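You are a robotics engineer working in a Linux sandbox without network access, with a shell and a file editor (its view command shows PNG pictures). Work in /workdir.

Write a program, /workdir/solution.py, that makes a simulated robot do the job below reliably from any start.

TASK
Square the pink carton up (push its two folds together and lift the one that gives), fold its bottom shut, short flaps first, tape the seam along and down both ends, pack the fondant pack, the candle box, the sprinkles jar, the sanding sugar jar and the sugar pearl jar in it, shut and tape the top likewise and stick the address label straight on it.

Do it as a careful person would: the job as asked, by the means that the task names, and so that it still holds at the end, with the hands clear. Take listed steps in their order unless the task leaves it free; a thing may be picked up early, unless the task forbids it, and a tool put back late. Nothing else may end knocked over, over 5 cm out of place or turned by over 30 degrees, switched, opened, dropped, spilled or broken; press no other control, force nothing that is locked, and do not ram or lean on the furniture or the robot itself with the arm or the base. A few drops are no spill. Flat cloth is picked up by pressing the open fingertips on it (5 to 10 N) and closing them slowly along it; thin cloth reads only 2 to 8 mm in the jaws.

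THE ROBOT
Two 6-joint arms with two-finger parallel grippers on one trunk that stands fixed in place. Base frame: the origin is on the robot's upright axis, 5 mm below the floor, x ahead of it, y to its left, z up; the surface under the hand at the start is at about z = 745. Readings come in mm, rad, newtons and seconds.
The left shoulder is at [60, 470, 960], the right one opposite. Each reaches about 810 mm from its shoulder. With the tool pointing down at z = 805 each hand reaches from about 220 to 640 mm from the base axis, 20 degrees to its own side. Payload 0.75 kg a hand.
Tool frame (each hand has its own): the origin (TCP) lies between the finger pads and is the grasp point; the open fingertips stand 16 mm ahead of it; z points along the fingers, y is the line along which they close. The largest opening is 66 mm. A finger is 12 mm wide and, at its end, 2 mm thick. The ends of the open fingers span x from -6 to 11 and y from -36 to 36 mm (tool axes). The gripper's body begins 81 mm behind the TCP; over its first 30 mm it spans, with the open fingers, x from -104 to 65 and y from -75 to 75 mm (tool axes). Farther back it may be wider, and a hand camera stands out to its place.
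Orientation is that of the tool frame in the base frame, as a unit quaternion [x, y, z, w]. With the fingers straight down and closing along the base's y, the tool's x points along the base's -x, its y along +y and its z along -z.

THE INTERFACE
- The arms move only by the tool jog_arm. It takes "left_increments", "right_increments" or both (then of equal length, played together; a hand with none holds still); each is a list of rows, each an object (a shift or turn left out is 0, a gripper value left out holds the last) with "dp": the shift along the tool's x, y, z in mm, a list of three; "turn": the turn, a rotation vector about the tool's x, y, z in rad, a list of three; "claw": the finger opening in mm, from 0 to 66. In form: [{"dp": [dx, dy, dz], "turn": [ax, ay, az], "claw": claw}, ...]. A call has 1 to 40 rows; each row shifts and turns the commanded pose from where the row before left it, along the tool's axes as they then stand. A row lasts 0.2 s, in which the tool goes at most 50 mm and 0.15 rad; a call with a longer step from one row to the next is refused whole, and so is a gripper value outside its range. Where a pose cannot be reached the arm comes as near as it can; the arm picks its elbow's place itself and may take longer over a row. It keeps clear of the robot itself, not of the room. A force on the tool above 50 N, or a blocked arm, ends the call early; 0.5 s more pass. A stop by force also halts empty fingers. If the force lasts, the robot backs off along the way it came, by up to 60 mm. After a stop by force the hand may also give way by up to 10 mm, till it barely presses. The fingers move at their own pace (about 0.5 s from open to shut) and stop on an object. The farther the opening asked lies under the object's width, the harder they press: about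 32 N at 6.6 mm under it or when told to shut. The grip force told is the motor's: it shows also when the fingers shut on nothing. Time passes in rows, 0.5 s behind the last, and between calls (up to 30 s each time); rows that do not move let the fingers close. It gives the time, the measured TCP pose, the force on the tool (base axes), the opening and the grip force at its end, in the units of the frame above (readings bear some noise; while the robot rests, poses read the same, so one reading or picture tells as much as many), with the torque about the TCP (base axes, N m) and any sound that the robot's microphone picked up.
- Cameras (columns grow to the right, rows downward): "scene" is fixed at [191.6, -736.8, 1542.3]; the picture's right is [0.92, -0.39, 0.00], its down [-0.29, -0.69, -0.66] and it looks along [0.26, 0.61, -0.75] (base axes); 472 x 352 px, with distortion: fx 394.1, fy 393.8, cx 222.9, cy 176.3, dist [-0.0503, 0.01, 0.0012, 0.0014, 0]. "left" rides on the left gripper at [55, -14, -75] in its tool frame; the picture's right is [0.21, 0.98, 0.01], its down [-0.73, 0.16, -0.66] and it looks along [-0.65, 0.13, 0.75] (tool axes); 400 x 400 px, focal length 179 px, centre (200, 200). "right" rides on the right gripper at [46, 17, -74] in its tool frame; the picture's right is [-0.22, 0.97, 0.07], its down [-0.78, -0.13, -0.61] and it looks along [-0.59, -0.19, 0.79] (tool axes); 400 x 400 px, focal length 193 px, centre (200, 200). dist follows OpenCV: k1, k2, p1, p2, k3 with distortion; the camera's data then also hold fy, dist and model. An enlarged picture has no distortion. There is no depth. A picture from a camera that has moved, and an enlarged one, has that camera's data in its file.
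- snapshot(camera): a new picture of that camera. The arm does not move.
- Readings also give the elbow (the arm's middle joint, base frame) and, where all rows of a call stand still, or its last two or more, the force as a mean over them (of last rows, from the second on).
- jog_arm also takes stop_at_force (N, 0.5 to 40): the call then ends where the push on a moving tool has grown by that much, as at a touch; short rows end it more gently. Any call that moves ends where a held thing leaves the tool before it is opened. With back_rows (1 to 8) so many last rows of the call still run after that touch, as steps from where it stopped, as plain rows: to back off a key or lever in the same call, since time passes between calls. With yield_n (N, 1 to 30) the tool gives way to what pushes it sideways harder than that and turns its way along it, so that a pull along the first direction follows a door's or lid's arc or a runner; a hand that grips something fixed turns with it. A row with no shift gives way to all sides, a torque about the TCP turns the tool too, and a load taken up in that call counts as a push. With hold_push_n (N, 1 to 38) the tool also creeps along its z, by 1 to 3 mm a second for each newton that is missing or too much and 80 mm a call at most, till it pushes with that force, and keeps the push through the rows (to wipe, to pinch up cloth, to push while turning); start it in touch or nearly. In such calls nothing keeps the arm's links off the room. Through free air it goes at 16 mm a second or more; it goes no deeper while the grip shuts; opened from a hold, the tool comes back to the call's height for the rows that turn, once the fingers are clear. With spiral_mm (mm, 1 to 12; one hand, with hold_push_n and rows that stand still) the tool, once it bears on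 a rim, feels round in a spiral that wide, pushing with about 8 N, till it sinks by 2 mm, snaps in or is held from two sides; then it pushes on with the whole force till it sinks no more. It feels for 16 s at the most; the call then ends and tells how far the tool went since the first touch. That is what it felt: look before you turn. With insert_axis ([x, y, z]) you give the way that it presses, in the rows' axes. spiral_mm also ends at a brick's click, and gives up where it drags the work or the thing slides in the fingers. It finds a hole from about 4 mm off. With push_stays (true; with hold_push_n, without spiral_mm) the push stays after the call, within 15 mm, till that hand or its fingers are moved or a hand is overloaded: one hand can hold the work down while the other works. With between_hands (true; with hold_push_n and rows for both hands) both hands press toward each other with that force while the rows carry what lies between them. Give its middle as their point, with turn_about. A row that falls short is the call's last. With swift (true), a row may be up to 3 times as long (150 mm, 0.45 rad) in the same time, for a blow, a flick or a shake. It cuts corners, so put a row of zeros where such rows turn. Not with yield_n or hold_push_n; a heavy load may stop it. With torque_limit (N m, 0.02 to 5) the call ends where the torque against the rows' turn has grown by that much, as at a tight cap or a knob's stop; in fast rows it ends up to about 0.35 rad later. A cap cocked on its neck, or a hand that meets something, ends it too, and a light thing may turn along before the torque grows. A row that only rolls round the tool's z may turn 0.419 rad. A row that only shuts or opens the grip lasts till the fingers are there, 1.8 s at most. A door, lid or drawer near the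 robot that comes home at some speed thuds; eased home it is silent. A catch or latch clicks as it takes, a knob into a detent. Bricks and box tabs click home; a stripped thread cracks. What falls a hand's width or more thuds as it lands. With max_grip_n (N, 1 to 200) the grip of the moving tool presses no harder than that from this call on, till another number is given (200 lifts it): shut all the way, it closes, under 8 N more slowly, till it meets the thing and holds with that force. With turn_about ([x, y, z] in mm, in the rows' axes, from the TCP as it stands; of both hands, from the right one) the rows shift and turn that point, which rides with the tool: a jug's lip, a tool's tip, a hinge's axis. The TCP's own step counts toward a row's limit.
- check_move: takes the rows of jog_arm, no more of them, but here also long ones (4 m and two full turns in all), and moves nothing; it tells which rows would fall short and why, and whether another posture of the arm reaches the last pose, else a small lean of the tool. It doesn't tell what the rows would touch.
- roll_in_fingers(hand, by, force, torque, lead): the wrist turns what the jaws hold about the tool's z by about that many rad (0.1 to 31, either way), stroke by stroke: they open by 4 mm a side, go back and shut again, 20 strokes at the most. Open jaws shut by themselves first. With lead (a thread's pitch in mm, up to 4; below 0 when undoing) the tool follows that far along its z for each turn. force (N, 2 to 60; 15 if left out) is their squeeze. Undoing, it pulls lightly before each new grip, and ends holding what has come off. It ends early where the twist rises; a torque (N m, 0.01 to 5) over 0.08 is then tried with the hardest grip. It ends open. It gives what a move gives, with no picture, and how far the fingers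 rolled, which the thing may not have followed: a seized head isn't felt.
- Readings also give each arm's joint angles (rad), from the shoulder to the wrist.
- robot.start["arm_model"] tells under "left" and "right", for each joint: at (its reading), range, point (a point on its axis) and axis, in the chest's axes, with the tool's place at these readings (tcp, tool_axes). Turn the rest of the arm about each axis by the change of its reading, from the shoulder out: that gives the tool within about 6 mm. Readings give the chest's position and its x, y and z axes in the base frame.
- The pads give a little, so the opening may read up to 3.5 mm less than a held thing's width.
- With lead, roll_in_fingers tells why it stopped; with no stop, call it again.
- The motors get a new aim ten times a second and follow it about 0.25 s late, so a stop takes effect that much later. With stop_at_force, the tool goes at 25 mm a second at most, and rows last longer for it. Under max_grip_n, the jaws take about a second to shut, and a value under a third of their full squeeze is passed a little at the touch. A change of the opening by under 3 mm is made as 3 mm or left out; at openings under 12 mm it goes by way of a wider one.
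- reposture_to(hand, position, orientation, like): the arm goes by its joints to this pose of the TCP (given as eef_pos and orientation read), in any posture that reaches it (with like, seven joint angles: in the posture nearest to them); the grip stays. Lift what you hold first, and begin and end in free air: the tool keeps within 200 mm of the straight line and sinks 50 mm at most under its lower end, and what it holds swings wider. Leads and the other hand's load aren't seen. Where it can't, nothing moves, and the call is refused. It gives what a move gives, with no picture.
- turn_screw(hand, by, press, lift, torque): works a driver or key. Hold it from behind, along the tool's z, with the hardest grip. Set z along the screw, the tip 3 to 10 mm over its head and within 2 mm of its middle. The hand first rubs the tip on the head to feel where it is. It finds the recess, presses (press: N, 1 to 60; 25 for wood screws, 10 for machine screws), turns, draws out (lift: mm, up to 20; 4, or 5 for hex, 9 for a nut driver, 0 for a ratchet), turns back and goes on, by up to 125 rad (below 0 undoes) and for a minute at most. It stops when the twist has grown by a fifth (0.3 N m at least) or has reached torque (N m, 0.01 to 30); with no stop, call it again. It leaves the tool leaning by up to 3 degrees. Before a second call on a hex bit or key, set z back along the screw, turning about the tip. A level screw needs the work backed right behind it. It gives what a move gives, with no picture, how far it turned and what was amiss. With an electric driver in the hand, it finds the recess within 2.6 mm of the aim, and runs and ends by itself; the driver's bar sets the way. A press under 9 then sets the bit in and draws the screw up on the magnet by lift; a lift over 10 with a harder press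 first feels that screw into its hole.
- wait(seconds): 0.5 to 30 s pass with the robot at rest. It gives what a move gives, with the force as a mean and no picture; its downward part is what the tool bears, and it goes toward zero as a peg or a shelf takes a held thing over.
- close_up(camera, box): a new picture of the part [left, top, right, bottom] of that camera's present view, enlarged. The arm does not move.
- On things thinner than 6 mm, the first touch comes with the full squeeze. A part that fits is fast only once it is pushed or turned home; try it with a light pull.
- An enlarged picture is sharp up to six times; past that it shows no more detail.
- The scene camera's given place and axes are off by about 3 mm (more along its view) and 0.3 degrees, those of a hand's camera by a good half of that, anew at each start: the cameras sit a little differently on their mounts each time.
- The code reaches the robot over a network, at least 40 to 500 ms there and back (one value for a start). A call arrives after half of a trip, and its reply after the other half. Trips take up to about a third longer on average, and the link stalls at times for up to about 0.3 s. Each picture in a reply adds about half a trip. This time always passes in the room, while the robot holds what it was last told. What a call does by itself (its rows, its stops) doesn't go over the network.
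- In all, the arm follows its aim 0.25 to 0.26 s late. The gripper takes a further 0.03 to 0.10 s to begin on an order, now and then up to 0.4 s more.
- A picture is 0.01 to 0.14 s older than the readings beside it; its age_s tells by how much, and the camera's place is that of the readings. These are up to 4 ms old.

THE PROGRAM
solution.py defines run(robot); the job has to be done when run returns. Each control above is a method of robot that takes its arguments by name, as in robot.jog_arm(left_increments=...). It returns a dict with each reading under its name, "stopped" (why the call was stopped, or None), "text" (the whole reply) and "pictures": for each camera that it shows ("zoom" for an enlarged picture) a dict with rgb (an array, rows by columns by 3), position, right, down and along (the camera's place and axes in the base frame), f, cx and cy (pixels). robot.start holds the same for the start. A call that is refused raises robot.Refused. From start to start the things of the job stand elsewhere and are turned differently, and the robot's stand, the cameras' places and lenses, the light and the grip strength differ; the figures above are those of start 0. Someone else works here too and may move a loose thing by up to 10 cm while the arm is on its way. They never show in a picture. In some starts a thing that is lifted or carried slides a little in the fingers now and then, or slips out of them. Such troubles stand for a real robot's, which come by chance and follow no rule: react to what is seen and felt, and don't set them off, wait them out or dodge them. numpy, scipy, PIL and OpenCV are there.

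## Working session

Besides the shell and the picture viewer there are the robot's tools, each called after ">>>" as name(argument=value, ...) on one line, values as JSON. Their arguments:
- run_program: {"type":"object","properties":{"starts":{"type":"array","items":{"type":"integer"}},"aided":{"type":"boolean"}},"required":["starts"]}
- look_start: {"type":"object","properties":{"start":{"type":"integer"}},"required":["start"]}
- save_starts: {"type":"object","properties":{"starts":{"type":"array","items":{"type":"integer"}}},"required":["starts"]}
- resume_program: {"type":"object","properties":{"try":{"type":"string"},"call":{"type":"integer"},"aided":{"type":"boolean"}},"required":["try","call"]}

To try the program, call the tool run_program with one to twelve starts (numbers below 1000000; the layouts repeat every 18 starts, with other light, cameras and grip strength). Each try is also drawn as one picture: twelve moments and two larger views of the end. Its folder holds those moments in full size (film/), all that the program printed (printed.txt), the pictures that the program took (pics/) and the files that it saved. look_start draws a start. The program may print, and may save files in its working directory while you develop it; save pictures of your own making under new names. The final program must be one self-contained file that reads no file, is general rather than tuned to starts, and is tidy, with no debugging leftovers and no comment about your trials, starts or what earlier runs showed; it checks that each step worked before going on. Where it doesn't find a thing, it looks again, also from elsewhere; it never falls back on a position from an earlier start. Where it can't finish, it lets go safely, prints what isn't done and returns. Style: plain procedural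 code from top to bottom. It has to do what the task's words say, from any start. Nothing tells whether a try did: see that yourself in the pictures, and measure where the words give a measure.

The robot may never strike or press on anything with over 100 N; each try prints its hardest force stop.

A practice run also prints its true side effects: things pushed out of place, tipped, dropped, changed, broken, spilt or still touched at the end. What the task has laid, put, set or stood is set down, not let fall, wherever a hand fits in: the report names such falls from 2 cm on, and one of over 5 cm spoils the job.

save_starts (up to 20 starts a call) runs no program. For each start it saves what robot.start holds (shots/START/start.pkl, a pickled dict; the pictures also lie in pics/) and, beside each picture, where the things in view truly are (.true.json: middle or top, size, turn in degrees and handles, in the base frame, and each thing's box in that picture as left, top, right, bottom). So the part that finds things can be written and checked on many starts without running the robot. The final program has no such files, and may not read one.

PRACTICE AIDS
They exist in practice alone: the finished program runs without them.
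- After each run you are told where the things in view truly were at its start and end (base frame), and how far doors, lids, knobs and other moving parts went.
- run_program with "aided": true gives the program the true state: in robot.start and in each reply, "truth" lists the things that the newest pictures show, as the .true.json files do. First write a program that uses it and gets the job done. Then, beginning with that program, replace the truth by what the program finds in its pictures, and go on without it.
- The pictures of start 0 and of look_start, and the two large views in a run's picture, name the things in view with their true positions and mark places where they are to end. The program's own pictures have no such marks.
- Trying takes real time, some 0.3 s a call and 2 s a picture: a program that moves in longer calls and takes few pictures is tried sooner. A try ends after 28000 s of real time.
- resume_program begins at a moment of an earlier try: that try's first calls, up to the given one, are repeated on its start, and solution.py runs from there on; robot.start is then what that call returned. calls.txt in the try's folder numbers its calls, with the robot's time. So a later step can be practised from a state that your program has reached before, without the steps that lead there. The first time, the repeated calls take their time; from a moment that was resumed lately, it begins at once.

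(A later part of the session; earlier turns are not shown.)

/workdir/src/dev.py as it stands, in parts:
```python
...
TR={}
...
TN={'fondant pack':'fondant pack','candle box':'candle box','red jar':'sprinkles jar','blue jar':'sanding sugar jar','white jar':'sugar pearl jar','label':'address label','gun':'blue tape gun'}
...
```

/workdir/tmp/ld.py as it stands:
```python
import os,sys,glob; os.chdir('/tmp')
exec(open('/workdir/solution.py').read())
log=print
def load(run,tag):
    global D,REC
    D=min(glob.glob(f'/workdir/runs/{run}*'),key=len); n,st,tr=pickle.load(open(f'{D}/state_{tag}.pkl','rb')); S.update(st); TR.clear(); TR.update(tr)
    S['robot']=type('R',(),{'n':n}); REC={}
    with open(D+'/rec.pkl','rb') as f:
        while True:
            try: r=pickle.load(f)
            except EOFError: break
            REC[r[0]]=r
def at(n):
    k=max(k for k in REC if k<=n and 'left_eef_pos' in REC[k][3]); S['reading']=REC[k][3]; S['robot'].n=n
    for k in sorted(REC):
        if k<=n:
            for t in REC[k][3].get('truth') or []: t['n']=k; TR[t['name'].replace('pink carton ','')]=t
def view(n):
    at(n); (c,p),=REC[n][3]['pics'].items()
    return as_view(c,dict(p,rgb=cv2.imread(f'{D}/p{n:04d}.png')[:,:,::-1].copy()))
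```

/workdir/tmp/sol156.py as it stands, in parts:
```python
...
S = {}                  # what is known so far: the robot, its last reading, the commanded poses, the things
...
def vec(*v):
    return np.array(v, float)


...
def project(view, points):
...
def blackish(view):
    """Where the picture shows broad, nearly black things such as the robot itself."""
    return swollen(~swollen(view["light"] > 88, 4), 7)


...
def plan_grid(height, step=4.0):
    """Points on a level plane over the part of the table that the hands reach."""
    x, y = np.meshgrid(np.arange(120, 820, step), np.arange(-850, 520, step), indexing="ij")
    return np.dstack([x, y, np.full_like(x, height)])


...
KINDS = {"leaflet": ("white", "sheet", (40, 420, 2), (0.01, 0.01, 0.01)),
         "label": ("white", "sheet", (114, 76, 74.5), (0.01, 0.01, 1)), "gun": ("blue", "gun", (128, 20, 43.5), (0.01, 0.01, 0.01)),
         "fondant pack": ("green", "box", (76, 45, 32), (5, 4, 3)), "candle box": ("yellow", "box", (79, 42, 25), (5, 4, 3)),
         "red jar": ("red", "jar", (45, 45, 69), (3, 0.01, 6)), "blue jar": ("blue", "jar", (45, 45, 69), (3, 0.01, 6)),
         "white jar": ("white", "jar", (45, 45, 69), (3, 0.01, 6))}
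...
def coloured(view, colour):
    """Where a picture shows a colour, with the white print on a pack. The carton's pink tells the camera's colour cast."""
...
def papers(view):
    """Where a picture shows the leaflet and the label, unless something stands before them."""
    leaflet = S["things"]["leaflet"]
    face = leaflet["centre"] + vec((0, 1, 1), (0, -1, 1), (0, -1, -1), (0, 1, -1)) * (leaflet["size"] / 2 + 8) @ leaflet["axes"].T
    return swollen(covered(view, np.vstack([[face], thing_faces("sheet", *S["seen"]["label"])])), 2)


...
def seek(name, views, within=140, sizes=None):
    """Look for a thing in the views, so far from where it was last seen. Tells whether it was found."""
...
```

>>> run_program(starts=[122], aided=true)

```text
start 122: the program ran to its end; ended at 51 s after 39 calls; force stops 0; side effects: none; picture: runs/157_start122/film.png
truly, at the start (base frame, mm): fondant pack middle [280.0, 221.0, 746.0], turned -92.0 degrees; pink carton inside top [429.0, -98.0, 809.0], turned -79.0 degrees; candle box middle [330.0, 50.0, 742.0], turned -164.0 degrees; sprinkles jar middle [558.0, 78.0, 764.0], turned 86.0 degrees; sanding sugar jar middle [363.0, 173.0, 764.0], turned -157.0 degrees; sugar pearl jar middle [389.0, 277.0, 764.0], turned -97.0 degrees; address label middle [533.0, 176.0, 806.0], turned -83.0 degrees; pink carton left bottom flap middle [383.0, -71.0, 739.0], turned to 0.0 degrees (shut 90.0, open 0.0); pink carton front bottom flap middle [385.0, -106.0, 732.0], turned to 0.0 degrees (shut 90.0, open 0.0); pink carton back bottom flap middle [413.0, -254.0, 742.0], turned to 0.0 degrees (shut 90.0, open 0.0); pink carton left wall middle [466.0, -55.0, 739.0], turned to 2.0 degrees (shut 90.0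, open 0.0); pink carton right bottom flap middle [423.0, -287.0, 735.0], turned to -0.0 degrees (shut 90.0, open 0.0); pink carton back wall middle [500.0, -237.0, 742.0], turned to 178.0 degrees (shut 90.0, open 0.0); pink carton right wall middle [507.0, -272.0, 735.0], turned to 2.0 degrees (shut 90.0, open 0.0); pink carton left top flap middle [550.0, -40.0, 739.0], turned to 0.0 degrees (shut 90.0, open 0.0); pink carton front top flap middle [560.0, -74.0, 732.0], turned to 0.0 degrees (shut 90.0, open 0.0)
truly, at the end (base frame, mm): pink carton middle [473.0, -90.0, 732.0], turned -79.0 degrees; fondant pack middle [280.0, 221.0, 746.0], turned -92.0 degrees; pink carton inside top [429.0, -98.0, 809.0], turned -79.0 degrees; candle box middle [330.0, 50.0, 742.0], turned -164.0 degrees; sprinkles jar middle [558.0, 78.0, 764.0], turned 86.0 degrees; sanding sugar jar middle [363.0, 173.0, 764.0], turned -157.0 degrees; sugar pearl jar middle [389.0, 277.0, 764.0], turned -97.0 degrees; address label middle [533.0, 176.0, 806.0], turned -83.0 degrees; pink carton left bottom flap middle [383.0, -71.0, 739.0], turned to 0.0 degrees (shut 90.0, open 0.0); pink carton right bottom flap middle [423.0, -287.0, 735.0], turned to -0.0 degrees (shut 90.0, open 0.0); blue tape gun middle [523.0, -525.0, 760.0], turned 12.0 degrees; pink carton back bottom flap middle [413.0, -254.0, 742.0], turned to 0.0 degrees (shut 90.0, open 0.0); pink carton front bottom flap middle [385.0, -106.0, 732.0], turned to 0.0 degrees (shut 90.0, open 0.0); pink carton left wall middle [466.0, -55.0, 739.0], turned to 2.0 degrees (shut 90.0, open 0.0); label feeder middle [558.0, 179.0, 768.0], turned -83.0 degrees; pink carton right wall middle [507.0, -272.0, 735.0], turned to 2.0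 degrees (shut 90.0, open 0.0)
truly, parts that move: pink carton left bottom flap turns from 90 (shut) to 0 (open) degrees: 0 at the start, 0 to 0 on the way, 0 at the end; pink carton front bottom flap turns from 90 (shut) to 0 (open) degrees: 0 at the start, 0 to 0 on the way, 0 at the end; pink carton back bottom flap turns from 90 (shut) to 0 (open) degrees: 0 at the start, 0 to 0 on the way, 0 at the end; pink carton left wall turns from 90 (shut) to 0 (open) degrees: 2 at the start, 2 to 2 on the way, 2 at the end; pink carton right bottom flap turns from 90 (shut) to 0 (open) degrees: -0 at the start, -0 to -0 on the way, -0 at the end; pink carton back wall turns from 90 (shut) to 0 (open) degrees: 178 at the start, 178 to 178 on the way, 178 at the end; pink carton right wall turns from 90 (shut) to 0 (open) degrees: 2 at the start, 2 to 2 on the way, 2 at the end; pink carton left top flap turns from 90 (shut) to 0 (open) degrees: 0 at the start, 0 to 0 on the way, 0 at the end
```

```bash
cd /workdir && cat runs/157_start122/log.txt; cat tmp/whole.py; cat src/see.py; ls runs | wc -l; ls runs/*/state_survey.pkl | wc -l; nproc; df -h . | tail -1
```

```text
[1] restate left [0 0 0 0 0 0] [ 0 -4 -3  0  0  0]
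[2] restate right [0 0 0 0 0 0] [ 0 -6  0  3  0  0]
calibration 0.94 0.0
gauge [-1.8 -0.6  2.7]
MARK survey call 39 t 50.5 07:43:11
END ok
def s_survey(): survey(); gauge()
DSTEPS=[('survey',s_survey,1),('square',open_carton,3),('stood',stand_on_end,3),('bshut',shut_end,4),('btape',tape_end,1),
 ('flip',turn_over,1),('splay',open_top,3),('pack',pack,3),('tshut',shut_end,4),('ttape',tape_end,1),('label',stick_label,1)]
def steps(first=None,last=None):
    N=[s[0] for s in DSTEPS]; S.setdefault('held',None); S.setdefault('astray',set())
    for k,f,n in DSTEPS[N.index(first) if first else 0:N.index(last)+1 if last else None]: S['step']=k; attempt(f,n); mark(k)
def tried(first=None,last=None):
    import traceback
    try: steps(first,last); log('END ok')
    except Exception as e:
        log('END',S['step'],repr(e)[:200],[(f.name,f.lineno) for f in traceback.extract_tb(e.__traceback__)][3:8]); peek(vec(400,-165,800),330)


# ---------------------------------------------------------------- pictures

def with_tints(view):
    """Add each pixel's brightness and its tint: red and blue against green, which shade hardly changes."""
    smooth = cv2.GaussianBlur(view["rgb"].astype(np.float32), (0, 0), 0.7)
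    level = np.log(smooth + 4)
    return dict(view, smooth=smooth, tint=level[..., ::2] - level[..., 1:2], light=smooth.max(2))


def as_view(camera, picture):
    """A picture with its camera's place; a hand's camera is noted by its place on the hand and the arm's joints."""
    view = dict(camera=camera, rgb=picture["rgb"], f=picture["f"], fy=picture.get("fy", picture["f"]),
                cx=picture["cx"] - 0.5, cy=picture["cy"] - 0.5, dist=picture.get("dist"))
    p, R = np.array(picture["position"], float), np.column_stack([picture[key] for key in ("right", "down", "along")])
    if camera in HANDS:
        tcp, axes = read_pose(camera)
        p, R, view["q"] = axes.T @ (p + S["base"][camera] - tcp), axes.T @ R, joints(camera) - S["offset"][camera]
    return placed(with_tints(dict(view, mount=(p, R))))


def placed(view):
    """The view with its camera put where the calibration says that it is."""
    camera = view["camera"]
    p, R = view["mount"][0] + S["mount"][camera][:3], rotmat(S["mount"][camera][3:]) @ view["mount"][1]
    if camera in HANDS:
        tcp, axes = arm_points(camera, view["q"] + S["offset"][camera])[2:]
        p, R = tcp + axes @ p, axes @ R
    return dict(view, eye=p, axes=R)


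def snap(camera):
    return as_view(camera, S["robot"].snapshot(camera=camera)["pictures"][camera])


def enlarged(view, p, half):
    """A new picture of the part of a view that shows what lies within `half` of the point p, in that view's colours."""
    size = np.flip(view["light"].shape)
    reach = int(np.clip(half * view["f"] / np.linalg.norm(p - view["eye"]), 35, 150))
    u, v = np.clip(project(view, p), reach, size - reach).astype(int).tolist()
    picture = S["robot"].close_up(camera=view["camera"], box=[u - reach, v - reach, u + reach, v + reach])["pictures"]["zoom"]
    gain = view["rgb"][v - reach:v + reach, u - reach:u + reach].mean((0, 1)) / picture["rgb"].mean((0, 1))
    return as_view(view["camera"], dict(picture, rgb=picture["rgb"] * gain))


def project(view, points):
    d = (points - view["eye"]) @ view["axes"]
    x, y = np.moveaxis(np.clip(d[..., :2] / np.maximum(d[..., 2:], 1), -20, 20), -1, 0)
    if view["dist"] is not None:
        k1, k2, p1, p2, k3 = view["dist"]
        r = np.minimum(x * x + y * y, 1.5)
        gain = 1 + r * (k1 + r * (k2 + r * k3))
        x, y = x * gain + 2 * p1 * x * y + p2 * (r + 2 * x * x), y * gain + p1 * (r + 2 * y * y) + 2 * p2 * x * y
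    return np.stack([view["cx"] + view["f"] * x, view["cy"] + view["fy"] * y], -1)


def sample(image, pixels):
    """The image's values at a table of pixel places, NaN outside it."""
    return cv2.remap(np.asarray(image, np.float32), pixels.astype(np.float32), None, cv2.INTER_LINEAR,
                     borderValue=(np.nan,) * 4)


def looking(p, target, roll):
    """A way point from which a hand's camera sees the target in the part of its picture that the fingers leave free."""
    line = target - p
    return way(p, aim(line, x=spin(line, roll) @ vec(-1, 0, -1)) @ spin(vec(0, 1, 0), 18), 66)


def likeness(view, tint, spread):
    """For each pixel, how like its tint is to the one given: from 0 to 1."""
    return np.exp(-0.5 * (((view["tint"] - tint) / spread) ** 2).sum(2)).astype(np.float32)


def swollen(mask, pixels):
    return cv2.dilate(mask.astype(np.uint8), np.ones((2 * pixels + 1,) * 2, np.uint8)) > 0


def blackish(view):
    """Where the picture shows broad, nearly black things such as the robot itself."""
    return swollen(~swollen(view["light"] > 88, 4), 7)


def pink(view, shade=0.0):
    """How pink each pixel is; card that stands in its own shade looks redder by `shade`."""
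    return np.where(blackish(view), np.nan, likeness(view, S["pink"][view["camera"]] + (shade, 0), (0.12 + shade, 0.08)))


# ---------------------------------------------------------------- fitting shapes to pictures

def rims(faces):
    """Points along the edges of four-cornered faces."""
    t = np.linspace(0.06, 0.94, 8)[:, None]
    return faces[:, :, None] * (1 - t) + np.roll(faces, -1, 1)[:, :, None] * t


def covered(view, faces):
    """The pixels that the faces cover."""
    mask = np.zeros(view["light"].shape, np.uint8)
    for ring in project(view, np.concatenate([faces[:, :, None], rims(faces)], 2)):
        cv2.fillPoly(mask, [np.round(ring.reshape(-1, 2) * 8).astype(np.int32)], 1, shift=3)
    return mask


def agreement(views, maps, faces):
    """How much the maps show inside the faces' outline, and how much just outside it."""
    inside, around = [[0]], [[0]]
    for view, shown in zip(views, maps):
        mask, slack = covered(view, faces) > 0, 2 + int(2 * view["f"] / np.linalg.norm(rims(faces) - view["eye"], axis=-1).min())
        inside.append(shown[mask])
        around.append(shown[swollen(mask, slack + 4) & ~swollen(mask, slack)].round())
    return np.nanmean(np.concatenate(inside)), np.nanmean(np.concatenate(around))


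def outline(view, faces, shown, reach):
    """Seek the faces' outline in the map `shown`, up to `reach` pixels from where it is expected.

    Gives which of the points along the edges were found, where, and the outline's normals there."""
    pixels = project(view, rims(faces))
    along = np.gradient(pixels, axis=2)
    normal = along[..., ::-1] * (1, -1) / np.maximum(np.linalg.norm(along, axis=-1, keepdims=True), 1e-6)
    inward = project(view, 0.95 * rims(faces) + 0.05 * faces.mean(1)[:, None, None]) - pixels
    normal = (normal * np.where((normal * inward).sum(-1, keepdims=True) > 0, -1, 1)).reshape(-1, 1, 2)
    pixels = pixels.reshape(-1, 1, 2)
    free = sample(covered(view, faces), pixels + normal * vec(2.5, 4)[:, None]).sum(1) < 0.3
    side = int(4 + reach * 0.6)
    steps = 0.5 * np.arange(-2 * reach - side, 2 * reach + side + 1)
    profile = sample(shown, pixels + normal * steps[:, None])
    means = np.lib.stride_tricks.sliding_window_view(profile, side, 1).mean(2)
    drop = np.nan_to_num(means[:, :-side - 1] - means[:, side + 1:])
    best = (drop * (1 - 0.3 * (steps[side:-side] / reach) ** 2)).argmax(1)
    found = np.flatnonzero(free & (drop[np.arange(len(best)), best] > 0.5))
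    if not len(found):
        return found, np.zeros((0, 2)), np.zeros((0, 2))
    at, normal = pixels[found] + normal[found] * steps[side + best[found], None, None], normal[found]
    for _ in range(2):
        colours = np.nan_to_num(sample(view["smooth"], at + normal * np.linspace(-3, 3, 13)[:, None])) + 1
        inside, outside = colours[:, :2].mean(1), colours[:, -2:].mean(1)
        own = inside - outside * ((inside * outside).sum(1) / (outside * outside).sum(1))[:, None]
        share = np.einsum("nkc,nc->nk", colours[:, 2:-2], own) / ((own * own).sum(1, keepdims=True) + 1)
        at = at + normal * 0.5 * (np.clip(share, 0, 1) - 0.5).sum(1)[:, None, None]
    return found, at[:, 0], normal[:, 0]


def fit(scene, x, spread, maps, reaches):
    """Adjust the numbers x till the outlines of scene(x), a list of views and faces, lie on those in the maps.

    `spread` tells how far each number may be off at first. Gives the numbers, and how far they may still be off."""
    first, spread = np.array(x, float), np.array(spread, float)
    change = np.zeros(len(first))
    for reach in reaches:
        edges = [outline(view, faces, shown, reach) for (view, faces), shown in zip(scene(first + spread * change), maps)]

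        def misses(trial):
            return [((project(view, rims(faces).reshape(-1, 3)[found]) - at) * normal).sum(1)
                    for (view, faces), (found, at, normal) in zip(scene(first + spread * trial), edges)]

        miss, step = np.concatenate(misses(change)), np.zeros(len(first))
        J = np.column_stack([(np.concatenate(misses(change + nudge)) - miss) / 1e-3 for nudge in 1e-3 * np.eye(len(first))])
        for scale in reach * vec(1, 0.5, 0.3, 0.25, 0.25):
            weight = 1 / (scale ** 2 + (miss + J @ step) ** 2) / 3
            certainty = J.T @ (weight[:, None] * J) + np.eye(len(first))
            step = -np.linalg.solve(certainty, J.T @ (weight * miss) + change)
        change += step
    return first + spread * change, spread * np.sqrt(np.diag(np.linalg.inv(certainty)))
290
104
2
/dev/vda        252G   25G   57G  30% /
```

```bash
cd /workdir && cat > tmp/sv.py <<'E'
exec(open('/workdir/tmp/ld.py').read())
def survey_views(run):
    load(run,'survey'); n=S['robot'].n
    ks=[k for k in sorted(REC) if k<=n and REC[k][1]=='snapshot'][-26:]
    keep={k:S[k] for k in('offset','base','mount')}
    vs=[view(k) for k in ks]
    return vs
E
cat > tmp/t1.py <<'E'
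exec(open('/workdir/tmp/sv.py').read())
vs=survey_views(sys.argv[1])
for k,n in S['seen'].items(): print(k,n, TR.get(TN.get(k),{}).get('centre'))
S['seen']={}; S['things']={}
for k in KINDS: seek(k,vs)
cv2.imwrite('/workdir/tmp/a.png',cv2.resize(np.uint8(S['top'])*255,None,fx=2,fy=2))
E
python3 -W ignore tmp/t1.py 157_start122
```

```text
leaflet [ 759.5 -192.7    9.6   40.   420.     2. ] None
label [530.1 174.7   6.2 114.   76.   76. ] [533.0, 176.0, 806.0]
gun [ 432.8 -561.6   11.3  128.    20.    43.5] [523.0, -525.0, 760.0]
fondant pack [279.4 220.4  88.9  72.1  43.2  30. ] [280.0, 221.0, 746.0]
candle box [328.8  48.1  15.8  81.5  42.4  18.8] [330.0, 50.0, 742.0]
red jar [556.5  76.9 -90.   42.9  42.9  67.9] [558.0, 78.0, 764.0]
blue jar [361.7 172.4  90.   44.2  44.2  64.1] [363.0, 173.0, 764.0]
white jar [769.7  58.9 -90.   51.4  51.4  67.9] [389.0, 277.0, 764.0]
[39] seen label [530. 175.   6.] err [-1.2 -0.7 -0.8] sc 0.63 [0.1 0.1] sheet 0.72 0.02
[39] seen gun [ 433. -562.   11.] err [-0.5 -1.  -0.7] sc 0.41 [0.1 0.1] gun 0.63 0.00
[39] seen fondant pack [279. 220.  89.] err [ 1.2 -0.   0.9] sc 0.65 [0.1 0.1] box 0.85 0.00
[39] seen candle box [329.  48.  16.] err [ 0.6 -1.3 -0.2] sc 0.67 [0.1 0.1] box 0.75 0.00
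[39] seen red jar [556.  77. -90.] err [ 0.2 -0.5  0. ] sc 0.82 [0.1 0.1] jar 0.68 0.00
[39] seen blue jar [362. 172. -90.] err [0.5 0.  0. ] sc 0.55 [0.1 0.1] jar 0.65 0.01
[39] seen white jar [770.  59. -90.] err [ 382.5 -217.4    0. ] sc 0.56 [0.3 0.6] jar 0.47 0.21
```

```bash
cd /workdir && cat > tmp/t2.py <<'E'
exec(open('/workdir/tmp/sv.py').read())
vs=survey_views(sys.argv[1])
ims=[]
for v in vs:
    m=coloured(v,'white'); p=papers(v); im=v['rgb'].copy()
    im[(m>0)&~p]=(0,255,0); im[(m>0)&p]=(0,200,255); im[p&(m==0)]//=2
    for P in ((770,59),(389,277)): cv2.circle(im,tuple(project(v,vec(*P,S['table']+66)).astype(int).tolist()),3,(255,0,0),-1)
    ims.append(cv2.resize(im,(260,260)))
ims+=[ims[0]*0]*(-len(ims)%7)
cv2.imwrite('/workdir/tmp/a.png',np.vstack([np.hstack(ims[i:i+7]) for i in range(0,len(ims),7)])[:,:,::-1])
E
python3 -W ignore tmp/t2.py 157_start122
```

```text
(no output)
```

View /workdir/tmp/a.png

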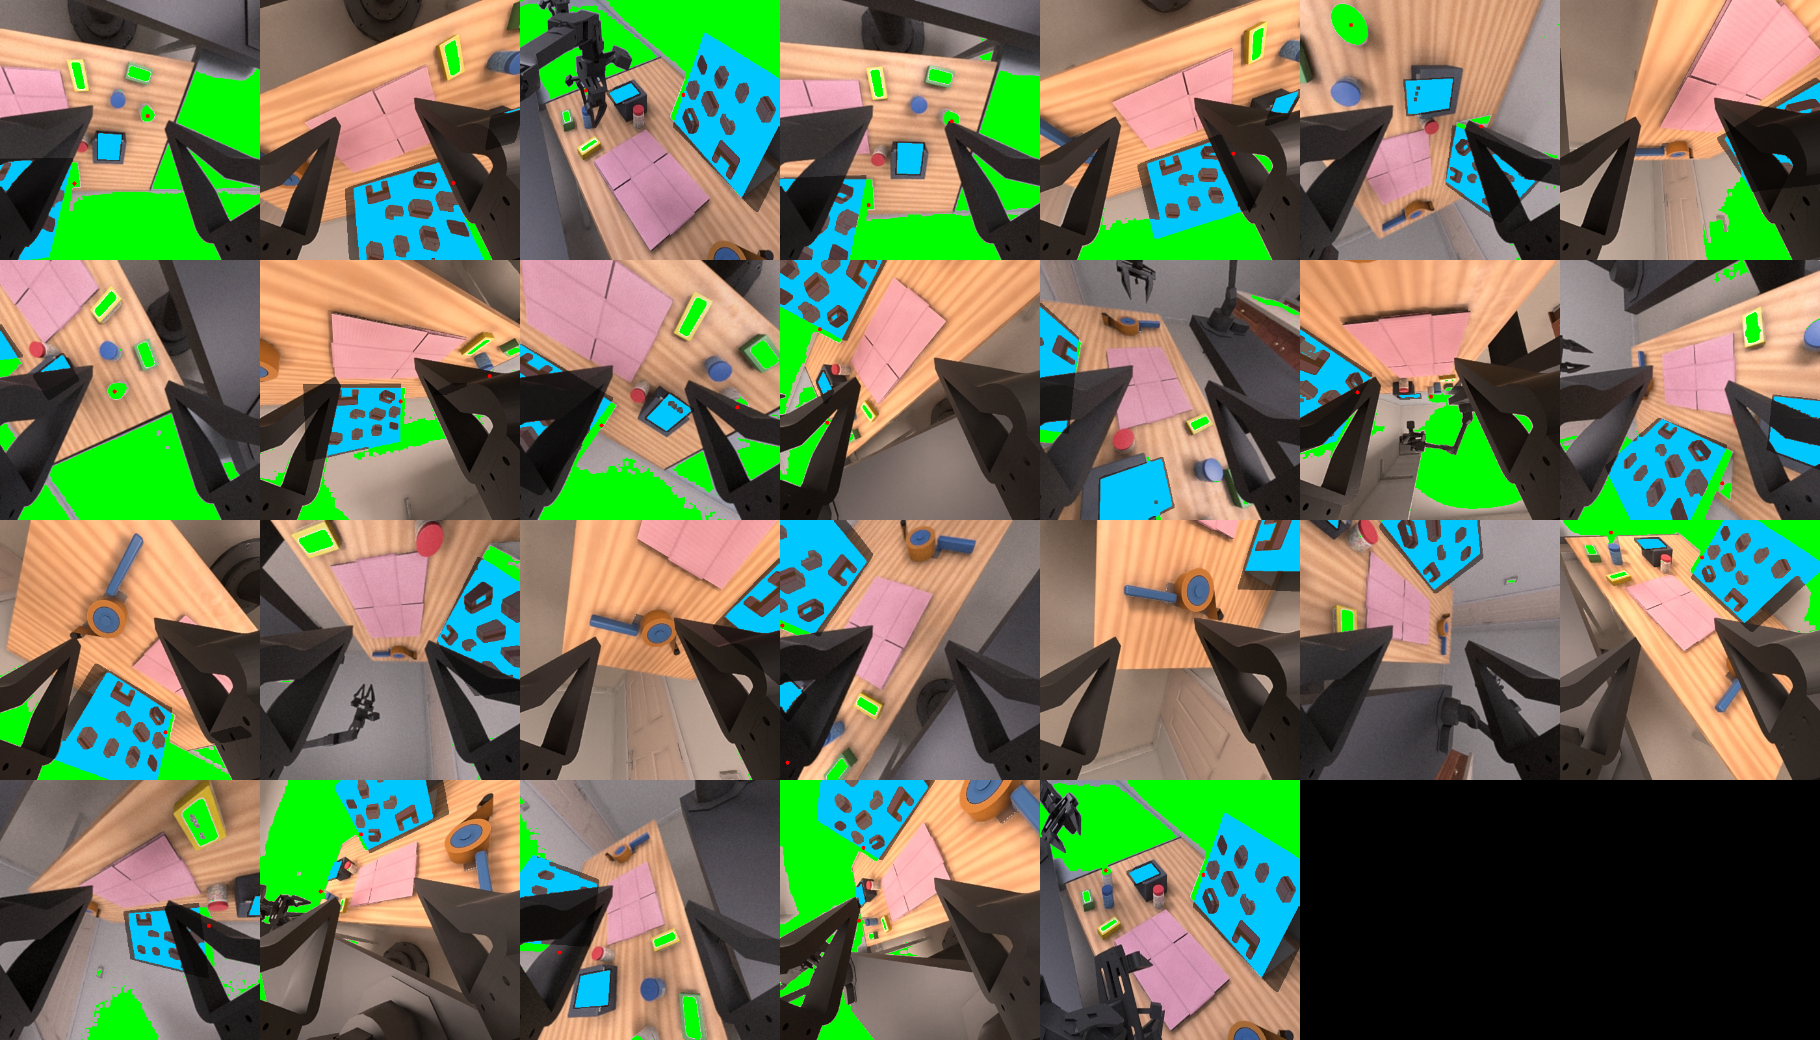

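```bash
cd /workdir && ls runs/*/state_survey.pkl | cut -d/ -f2 | tr '\n' ' '; cat > tmp/t3.py <<'E'
exec(open('/workdir/tmp/sv.py').read())
import time
seen_log=lambda *a: LAST.append(a)
runs={}
for f in sorted(glob.glob('/workdir/runs/*/state_survey.pkl')):
    r=f.split('/')[-2]; runs[int(r.split('start')[1])]=r
part=int(sys.argv[1])
for i,(st,r) in enumerate(sorted(runs.items())):
    if i%2!=part: continue
    try: vs=survey_views(r)
    except Exception as e: print(r,'skip',e); continue
    S['seen']={}; S['things']={}; LAST=[]
    real=likeliest; out={}
    def lk(name,views,maps,size,allowed):
        b=real(name,views,maps,size,allowed)
        if name in TN and name!='gun':
            near=np.linalg.norm(plan_grid(0)[...,:2]-TR[TN[name]]['centre'][:2],axis=2)<30
            out[name]=(real(name,views,maps,size,allowed&near)[0],real(name,views,maps,size,allowed&~near))
        return b
    likeliest=lk
    for k in KINDS: seek(k,vs)
    likeliest=real
    w=out['white jar']
    print(r,len(vs),'leaf',S['seen']['leaflet'][:3].round(),'| '+' '.join(f"{k[0]}{a:.2f}/{b[0]:.2f}" for k,(a,b) in out.items()),np.array(w[1][1:3]),LAST[-1][-1],flush=True)
E
(python3 -W ignore tmp/t3.py 0 > tmp/o0.txt & python3 -W ignore tmp/t3.py 1 > tmp/o1.txt; wait); cat tmp/o0.txt tmp/o1.txt
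```

```text
072_start0 072_start12 072_start3 072_start6 073_start0 073_start12 073_start3 073_start6 075_start0 075_start12 075_start3 075_start6 085_start0 085_start12 085_start3 085_start6 092_start0 092_start10 092_start12 092_start6 115_start0 115_start1 115_start2 115_start3 115_start4 115_start5 116_start0 116_start1 116_start2 116_start3 116_start4 116_start5 118_start10 118_start11 118_start12 118_start2 118_start3 118_start7 118_start9 127_start12 127_start13 127_start14 127_start15 127_start16 127_start2 127_start7 127_start9 131_start1 131_start10 131_start15 131_start16 131_start2 131_start3 131_start5 131_start8 135_start10 135_start21 135_start22 135_start24 135_start29 135_start34 135_start35 135_start5 142_start21 142_start36 142_start40 142_start43 142_start45 142_start48 142_start49 142_start50 144_start55 144_start56 144_start57 144_start59 144_start60 144_start62 144_start63 144_start64 144_start65 144_start69 144_start70 144_start71 146_start45 146_start64 146_start65 146_start71 148_start72 148_start73 148_start74 148_start75 148_start76 148_start77 148_start79 148_start80 148_start82 148_start85 148_start86 148_start87 150_start100 150_start103 150_start109 150_start111 157_start122 116_start0 23 leaf [ 739. -270.   -1.] | l0.63/0.38 f0.81/0.59 c0.38/0.31 r0.73/0.21 b0.71/0.27 w0.75/0.52 [ 796. -826.] jar 0.65 0.09
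131_start2 23 leaf [ 703. -155.  -11.] | l0.60/0.37 f0.69/0.49 c0.48/0.31 r0.60/0.34 b0.70/0.20 w0.79/0.34 [ 796. -622.] jar 0.79 0.07
116_start4 23 leaf [ 693. -181.    4.] | l0.65/0.41 f0.79/0.48 c0.52/0.34 r0.67/0.14 b0.72/0.21 w0.81/0.38 [796. 382.] jar 0.63 0.02
092_start6 23 leaf [704. -74.   8.] | l0.61/0.46 f0.56/0.33 c0.58/0.44 r0.68/0.22 b0.63/0.22 w0.75/0.56 [796. 498.] jar 0.68 0.00
131_start8 23 leaf [ 719. -357.    4.] | l0.67/0.39 f0.83/0.54 c0.47/0.33 r0.90/0.11 b0.78/0.19 w0.66/0.35 [ 796. -830.] jar 0.71 0.07
135_start10 23 leaf [ 583. -191.    9.] | l0.54/0.53 f0.69/0.45 c0.50/0.30 r0.87/0.10 b0.77/0.24 w0.74/0.52 [ 796. -830.] jar 0.75 0.05
127_start12 23 leaf [ 740. -175.    3.] | l0.69/0.43 f0.79/0.59 c0.48/0.37 r0.74/0.26 b0.72/0.18 w0.77/0.35 [796. 314.] jar 0.60 0.02
127_start14 23 leaf [ 763. -194.   10.] | l0.61/0.41 f0.75/0.55 c0.67/0.36 r0.79/0.20 b0.64/0.27 w0.80/0.39 [764.  50.] jar 0.76 0.01
131_start16 23 leaf [ 761. -237.   -1.] | l0.56/0.40 f0.71/0.36 c0.55/0.37 r0.85/0.21 b0.69/0.29 w0.59/0.49 [ 796. -826.] jar 0.58 0.09
135_start22 23 leaf [ 693. -181.    4.] | l0.65/0.39 f0.77/0.49 c0.46/0.33 r0.64/0.13 b0.68/0.18 w0.68/0.42 [264. 386.] jar 0.73 0.06
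135_start29 23 leaf [ 701. -277.   -7.] | l0.71/0.42 f0.62/0.32 c0.57/0.28 r0.77/0.22 b0.49/0.29 w0.71/0.15 [408.  22.] jar 0.81 0.08
135_start35 23 leaf [ 781. -333.    1.] | l0.64/0.40 f0.74/0.49 c0.58/0.35 r0.63/0.18 b0.62/0.17 w0.74/0.42 [ 692. -462.] jar 0.73 0.11
142_start40 23 leaf [ 691. -186.    3.] | l0.65/0.42 f0.81/0.49 c0.48/0.30 r0.65/0.20 b0.69/0.25 w0.74/0.37 [796. 250.] jar 0.60 0.02
146_start45 26 leaf [ 783. -138.    4.] | l0.69/0.42 f0.61/0.37 c0.62/0.31 r0.83/0.12 b0.58/0.32 w0.67/0.59 [ 764. -342.] jar 0.64 0.08
142_start49 23 leaf [ 761. -253.    8.] | l0.73/0.44 f0.70/0.37 c0.58/0.33 r0.87/0.12 b0.72/0.19 w0.75/0.18 [800. 322.] jar 0.78 0.05
144_start55 26 leaf [ 661. -169.   -2.] | l0.57/0.37 f0.75/0.42 c0.54/0.36 r0.83/0.10 b0.72/0.30 w0.79/0.36 [796. 238.] jar 0.86 0.09
144_start57 26 leaf [ 695. -159.    4.] | l0.66/0.40 f0.80/0.56 c0.52/0.42 r0.81/0.11 b0.80/0.27 w0.76/0.34 [796. 314.] jar 0.61 0.07
144_start60 26 leaf [707. -77.   8.] | l0.65/0.51 f0.51/0.28 c0.42/0.35 r0.67/0.29 b0.62/0.20 w0.66/0.55 [796. 498.] jar 0.81 0.10
144_start63 26 leaf [ 764. -107.   -5.] | l0.66/0.40 f0.78/0.50 c0.67/0.48 r0.80/0.24 b0.64/0.37 w0.76/0.61 [ 792. -346.] jar 0.63 0.03
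146_start65 26 leaf [ 703. -283.   -6.] | l0.62/0.46 f0.68/0.34 c0.59/0.31 r0.78/0.17 b0.54/0.22 w0.68/0.55 [ 796. -830.] jar 0.76 0.09
144_start70 26 leaf [ 762. -231.   -1.] | l0.63/0.38 f0.80/0.41 c0.73/0.43 r0.88/0.14 b0.76/0.22 w0.65/0.20 [520.  46.] jar 0.61 0.07
148_start72 26 leaf [ 744. -269.   -2.] | l0.63/0.39 f0.72/0.53 c0.20/0.15 r0.65/0.19 b0.71/0.25 w0.74/0.42 [ 796. -830.] jar 0.59 0.08
148_start74 26 leaf [ 701. -158.  -11.] | l0.59/0.37 f0.65/0.46 c0.58/0.35 r0.58/0.26 b0.69/0.25 w0.81/0.34 [796. 382.] jar 0.78 0.06
148_start76 26 leaf [ 695. -179.    3.] | l0.62/0.43 f0.82/0.46 c0.51/0.32 r0.72/0.12 b0.71/0.21 w0.76/0.20 [796. 270.] jar 0.71 0.02
148_start79 26 leaf [ 697. -258.   -0.] | l0.69/0.39 f0.72/0.34 c0.39/0.18 r0.86/0.23 b0.77/0.26 w0.73/0.24 [744. -26.] jar 0.83 0.10
148_start82 26 leaf [ 577. -189.    9.] | l0.59/0.49 f0.74/0.42 c0.54/0.32 r0.89/0.13 b0.77/0.27 w0.75/0.52 [ 796. -830.] jar 0.77 0.07
148_start86 26 leaf [ 766. -189.   10.] | l0.60/0.39 f0.74/0.50 c0.66/0.35 r0.82/0.22 b0.63/0.21 w0.81/0.47 [796.  46.] jar 0.77 0.01
150_start100 26 leaf [ 582. -189.    9.] | l0.61/0.45 f0.79/0.51 c0.52/0.30 r0.88/0.14 b0.79/0.23 w0.76/0.51 [ 796. -830.] jar 0.75 0.04
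150_start109 26 leaf [ 660. -173.   -2.] | l0.57/0.32 f0.76/0.44 c0.63/0.41 r0.84/0.10 b0.72/0.36 w0.80/0.24 [800. 374.] jar 0.76 0.04
157_start122 26 leaf [ 760. -193.   10.] | l0.63/0.37 f0.65/0.51 c0.67/0.38 r0.82/0.18 b0.55/0.24 w0.54/0.56 [764.  50.] jar 0.47 0.21
131_start1 23 leaf [ 661. -172.   -2.] | l0.63/0.35 f0.78/0.45 c0.57/0.38 r0.86/0.09 b0.74/0.39 w0.82/0.40 [796. 398.] jar 0.83 0.04
131_start3 23 leaf [ 696. -187.    4.] | l0.67/0.41 f0.81/0.55 c0.38/0.33 r0.78/0.12 b0.79/0.21 w0.76/0.32 [796. 182.] jar 0.60 0.08
135_start5 23 leaf [ 720. -348.   -0.] | l0.61/0.38 f0.77/0.50 c0.19/0.18 r0.87/0.16 b0.74/0.24 w0.69/0.37 [ 796. -830.] jar 0.79 0.14
127_start7 23 leaf [ 696. -252.   -2.] | l0.61/0.40 f0.63/0.32 c0.34/0.20 r0.85/0.25 b0.76/0.25 w0.76/0.56 [ 796. -826.] jar 0.84 0.08
127_start9 23 leaf [ 770. -149.   -5.] | l0.63/0.39 f0.55/0.36 c0.60/0.35 r0.78/0.13 b0.55/0.32 w0.56/0.24 [ 796. -738.] jar 0.61 0.11
118_start11 23 leaf [ 697. -288.   -6.] | l0.72/0.47 f0.67/0.36 c0.48/0.34 r0.78/0.21 b0.51/0.39 w0.69/0.53 [ 796. -830.] jar 0.76 0.06
127_start13 23 leaf [ 766. -260.    9.] | l0.72/0.46 f0.69/0.36 c0.51/0.30 r0.84/0.12 b0.74/0.22 w0.79/0.30 [800. 326.] jar 0.78 0.03
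131_start15 23 leaf [ 753. -360.    0.] | l0.71/0.42 f0.73/0.41 c0.71/0.41 r0.79/0.15 b0.71/0.28 w0.74/0.54 [ 796. -122.] jar 0.62 0.08
142_start21 23 leaf [ 690. -155.    4.] | l0.62/0.42 f0.80/0.57 c0.57/0.43 r0.81/0.11 b0.79/0.28 w0.76/0.36 [796. 278.] jar 0.64 0.09
135_start24 23 leaf [708. -74.   9.] | l0.61/0.44 f0.49/0.25 c0.47/0.41 r0.61/0.24 b0.59/0.14 w0.53/0.24 [796. 498.] jar 0.60 0.09
135_start34 23 leaf [ 765. -235.   -1.] | l0.65/0.39 f0.79/0.38 c0.65/0.41 r0.87/0.20 b0.75/0.20 w0.81/0.24 [524.  46.] jar 0.68 0.02
142_start36 23 leaf [ 738. -267.   -1.] | l0.65/0.38 f0.74/0.54 c0.53/0.31 r0.70/0.17 b0.71/0.27 w0.76/0.41 [ 796. -826.] jar 0.63 0.05
142_start43 23 leaf [ 693. -235.   -3.] | l0.69/0.39 f0.63/0.31 c0.44/0.25 r0.84/0.24 b0.75/0.32 w0.76/0.33 [ 796. -594.] jar 0.83 0.10
142_start48 23 leaf [ 742. -172.    3.] | l0.70/0.45 f0.82/0.53 c0.73/0.52 r0.78/0.25 b0.74/0.20 w0.59/0.39 [ 796. -770.] jar 0.64 0.07
142_start50 23 leaf [ 761. -197.   10.] | l0.64/0.42 f0.64/0.50 c0.59/0.33 r0.81/0.19 b0.61/0.26 w0.61/0.47 [764.  50.] jar 0.61 0.08
144_start56 26 leaf [ 702. -157.  -11.] | l0.66/0.40 f0.78/0.51 c0.55/0.34 r0.65/0.35 b0.72/0.19 w0.82/0.17 [ 796. -514.] jar 0.75 0.06
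144_start59 26 leaf [ 722. -350.   -1.] | l0.65/0.38 f0.70/0.48 c0.35/0.24 r0.88/0.12 b0.75/0.24 w0.73/0.32 [ 356. -830.] jar 0.74 0.04
144_start62 26 leaf [ 718. -358.    4.] | l0.61/0.40 f0.84/0.54 c0.38/0.26 r0.90/0.10 b0.80/0.21 w0.74/0.19 [ 796. -130.] jar 0.77 0.03
146_start64 26 leaf [ 582. -189.    9.] | l0.63/0.55 f0.72/0.48 c0.66/0.36 r0.89/0.13 b0.77/0.23 w0.77/0.53 [ 796. -830.] jar 0.77 0.06
144_start69 26 leaf [ 755. -346.   -1.] | l0.67/0.43 f0.74/0.47 c0.45/0.33 r0.75/0.12 b0.71/0.25 w0.73/0.48 [ 800. -110.] jar 0.54 0.07
146_start71 26 leaf [ 786. -227.    2.] | l0.68/0.42 f0.76/0.52 c0.42/0.28 r0.63/0.25 b0.61/0.18 w0.71/0.49 [ 724. -374.] jar 0.57 0.09
148_start73 26 leaf [ 661. -172.   -3.] | l0.57/0.33 f0.79/0.47 c0.51/0.37 r0.83/0.09 b0.71/0.34 w0.79/0.24 [796. 246.] jar 0.78 0.03
148_start75 26 leaf [ 696. -188.    4.] | l0.69/0.42 f0.86/0.56 c0.44/0.40 r0.79/0.15 b0.80/0.27 w0.74/0.33 [796. 326.] jar 0.56 0.09
148_start77 26 leaf [ 724. -349.   -1.] | l0.65/0.37 f0.82/0.51 c0.40/0.29 r0.86/0.11 b0.77/0.24 w0.72/0.47 [ 796. -830.] jar 0.81 0.10
148_start80 26 leaf [ 718. -360.    4.] | l0.66/0.37 f0.84/0.57 c0.77/0.53 r0.90/0.14 b0.78/0.23 w0.73/0.15 [328. -86.] jar 0.77 0.07
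148_start85 26 leaf [ 764. -253.    8.] | l0.70/0.44 f0.74/0.39 c0.74/0.44 r0.87/0.12 b0.75/0.22 w0.75/0.24 [800. 286.] jar 0.75 0.05
148_start87 26 leaf [ 746. -355.   -1.] | l0.68/0.41 f0.77/0.45 c0.46/0.29 r0.77/0.19 b0.72/0.38 w0.72/0.55 [ 796. -122.] jar 0.60 0.09
150_start103 26 leaf [ 763. -248.    8.] | l0.67/0.40 f0.73/0.36 c0.79/0.47 r0.89/0.15 b0.75/0.16 w0.77/0.31 [796. 302.] jar 0.84 0.09
150_start111 26 leaf [ 694. -186.    4.] | l0.63/0.38 f0.82/0.57 c0.38/0.27 r0.80/0.13 b0.78/0.20 w0.72/0.24 [508. -10.] jar 0.58 0.10
```

```bash
cd /workdir && cat > tmp/t4.py <<'E'
exec(open('/workdir/tmp/sv.py').read())
rows=[]
for r in sys.argv[3:]:
    vs=survey_views(r); name=sys.argv[1]; P=vec(*TR[TN[name]]['centre'])+S['gauge']
    ims=[];ms=[]
    for v in sorted(vs,key=lambda v:np.linalg.norm(v['eye']-P)/v['f']):
        u,w=project(v,P); h=int(70*v['f']/np.linalg.norm(v['eye']-P))
        if not(0<u<v['rgb'].shape[1] and 0<w<v['rgb'].shape[0]) or blackish(v)[int(w),int(u)]: continue
        cut=lambda im: cv2.resize(cv2.getRectSubPix(np.uint8(im),(2*h,2*h),(float(u),float(w))),(130,130))
        ims.append(cut(v['rgb'])); ms.append(cut(np.dstack([255*coloured(v,sys.argv[2])]*3)))
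        cv2.putText(ims[-1],v['camera'][0],(2,12),0,.5,(0,255,0))
    pad=[ims[0]*0]*14
    rows+=[np.hstack((ims+pad)[:13]),np.hstack((ms+pad)[:13])]
    print(r,{c:(S['pink'][c]*100,S['wood'][c]*100,S['bright'][c]) for c in S['pink']})
cv2.imwrite('/workdir/tmp/a.png',np.vstack(rows)[:,:,::-1])
E
python3 -W ignore tmp/t4.py 'candle box' yellow 148_start72 135_start5 144_start59 150_start111
```

```text
148_start72 {'scene': (array([31.3,  1. ], dtype=float32), array([ 26.1, -15.6], dtype=float32), np.float32(180.31573)), 'left': (array([23.2, -0.9], dtype=float32), array([ 19.3, -18.4], dtype=float32), np.float32(225.77853)), 'right': (array([26.4,  1.8], dtype=float32), array([ 22.2, -16.4], dtype=float32), np.float32(214.57208))}
135_start5 {'scene': (array([28.3,  5.6], dtype=float32), array([ 11.6, -14.1], dtype=float32), np.float32(196.95639)), 'left': (array([36.9,  5.8], dtype=float32), array([ 24.5, -10.6], dtype=float32), np.float32(206.71751)), 'right': (array([28.5,  1.6], dtype=float32), array([ 13.5, -15.7], dtype=float32), np.float32(228.82336))}
144_start59 {'scene': (array([29. , 12.9], dtype=float32), array([ 16.8, -37.2], dtype=float32), np.float32(223.77008)), 'left': (array([28.3,  3.2], dtype=float32), array([ 19.4, -39.6], dtype=float32), np.float32(215.79727)), 'right': (array([36.3,  3.8], dtype=float32), array([ 25.6, -38. ], dtype=float32), np.float32(222.44234))}
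150_start111 {'scene': (array([30.5,  4.8], dtype=float32), array([ 22.2, -24.4], dtype=float32), np.float32(189.12405)), 'left': (array([35.5,  5.4], dtype=float32), array([ 28.6, -20.3], dtype=float32), np.float32(228.05057)), 'right': (array([30.2,  1.1], dtype=float32), array([ 23.3, -28.3], dtype=float32), np.float32(221.96332))}
```

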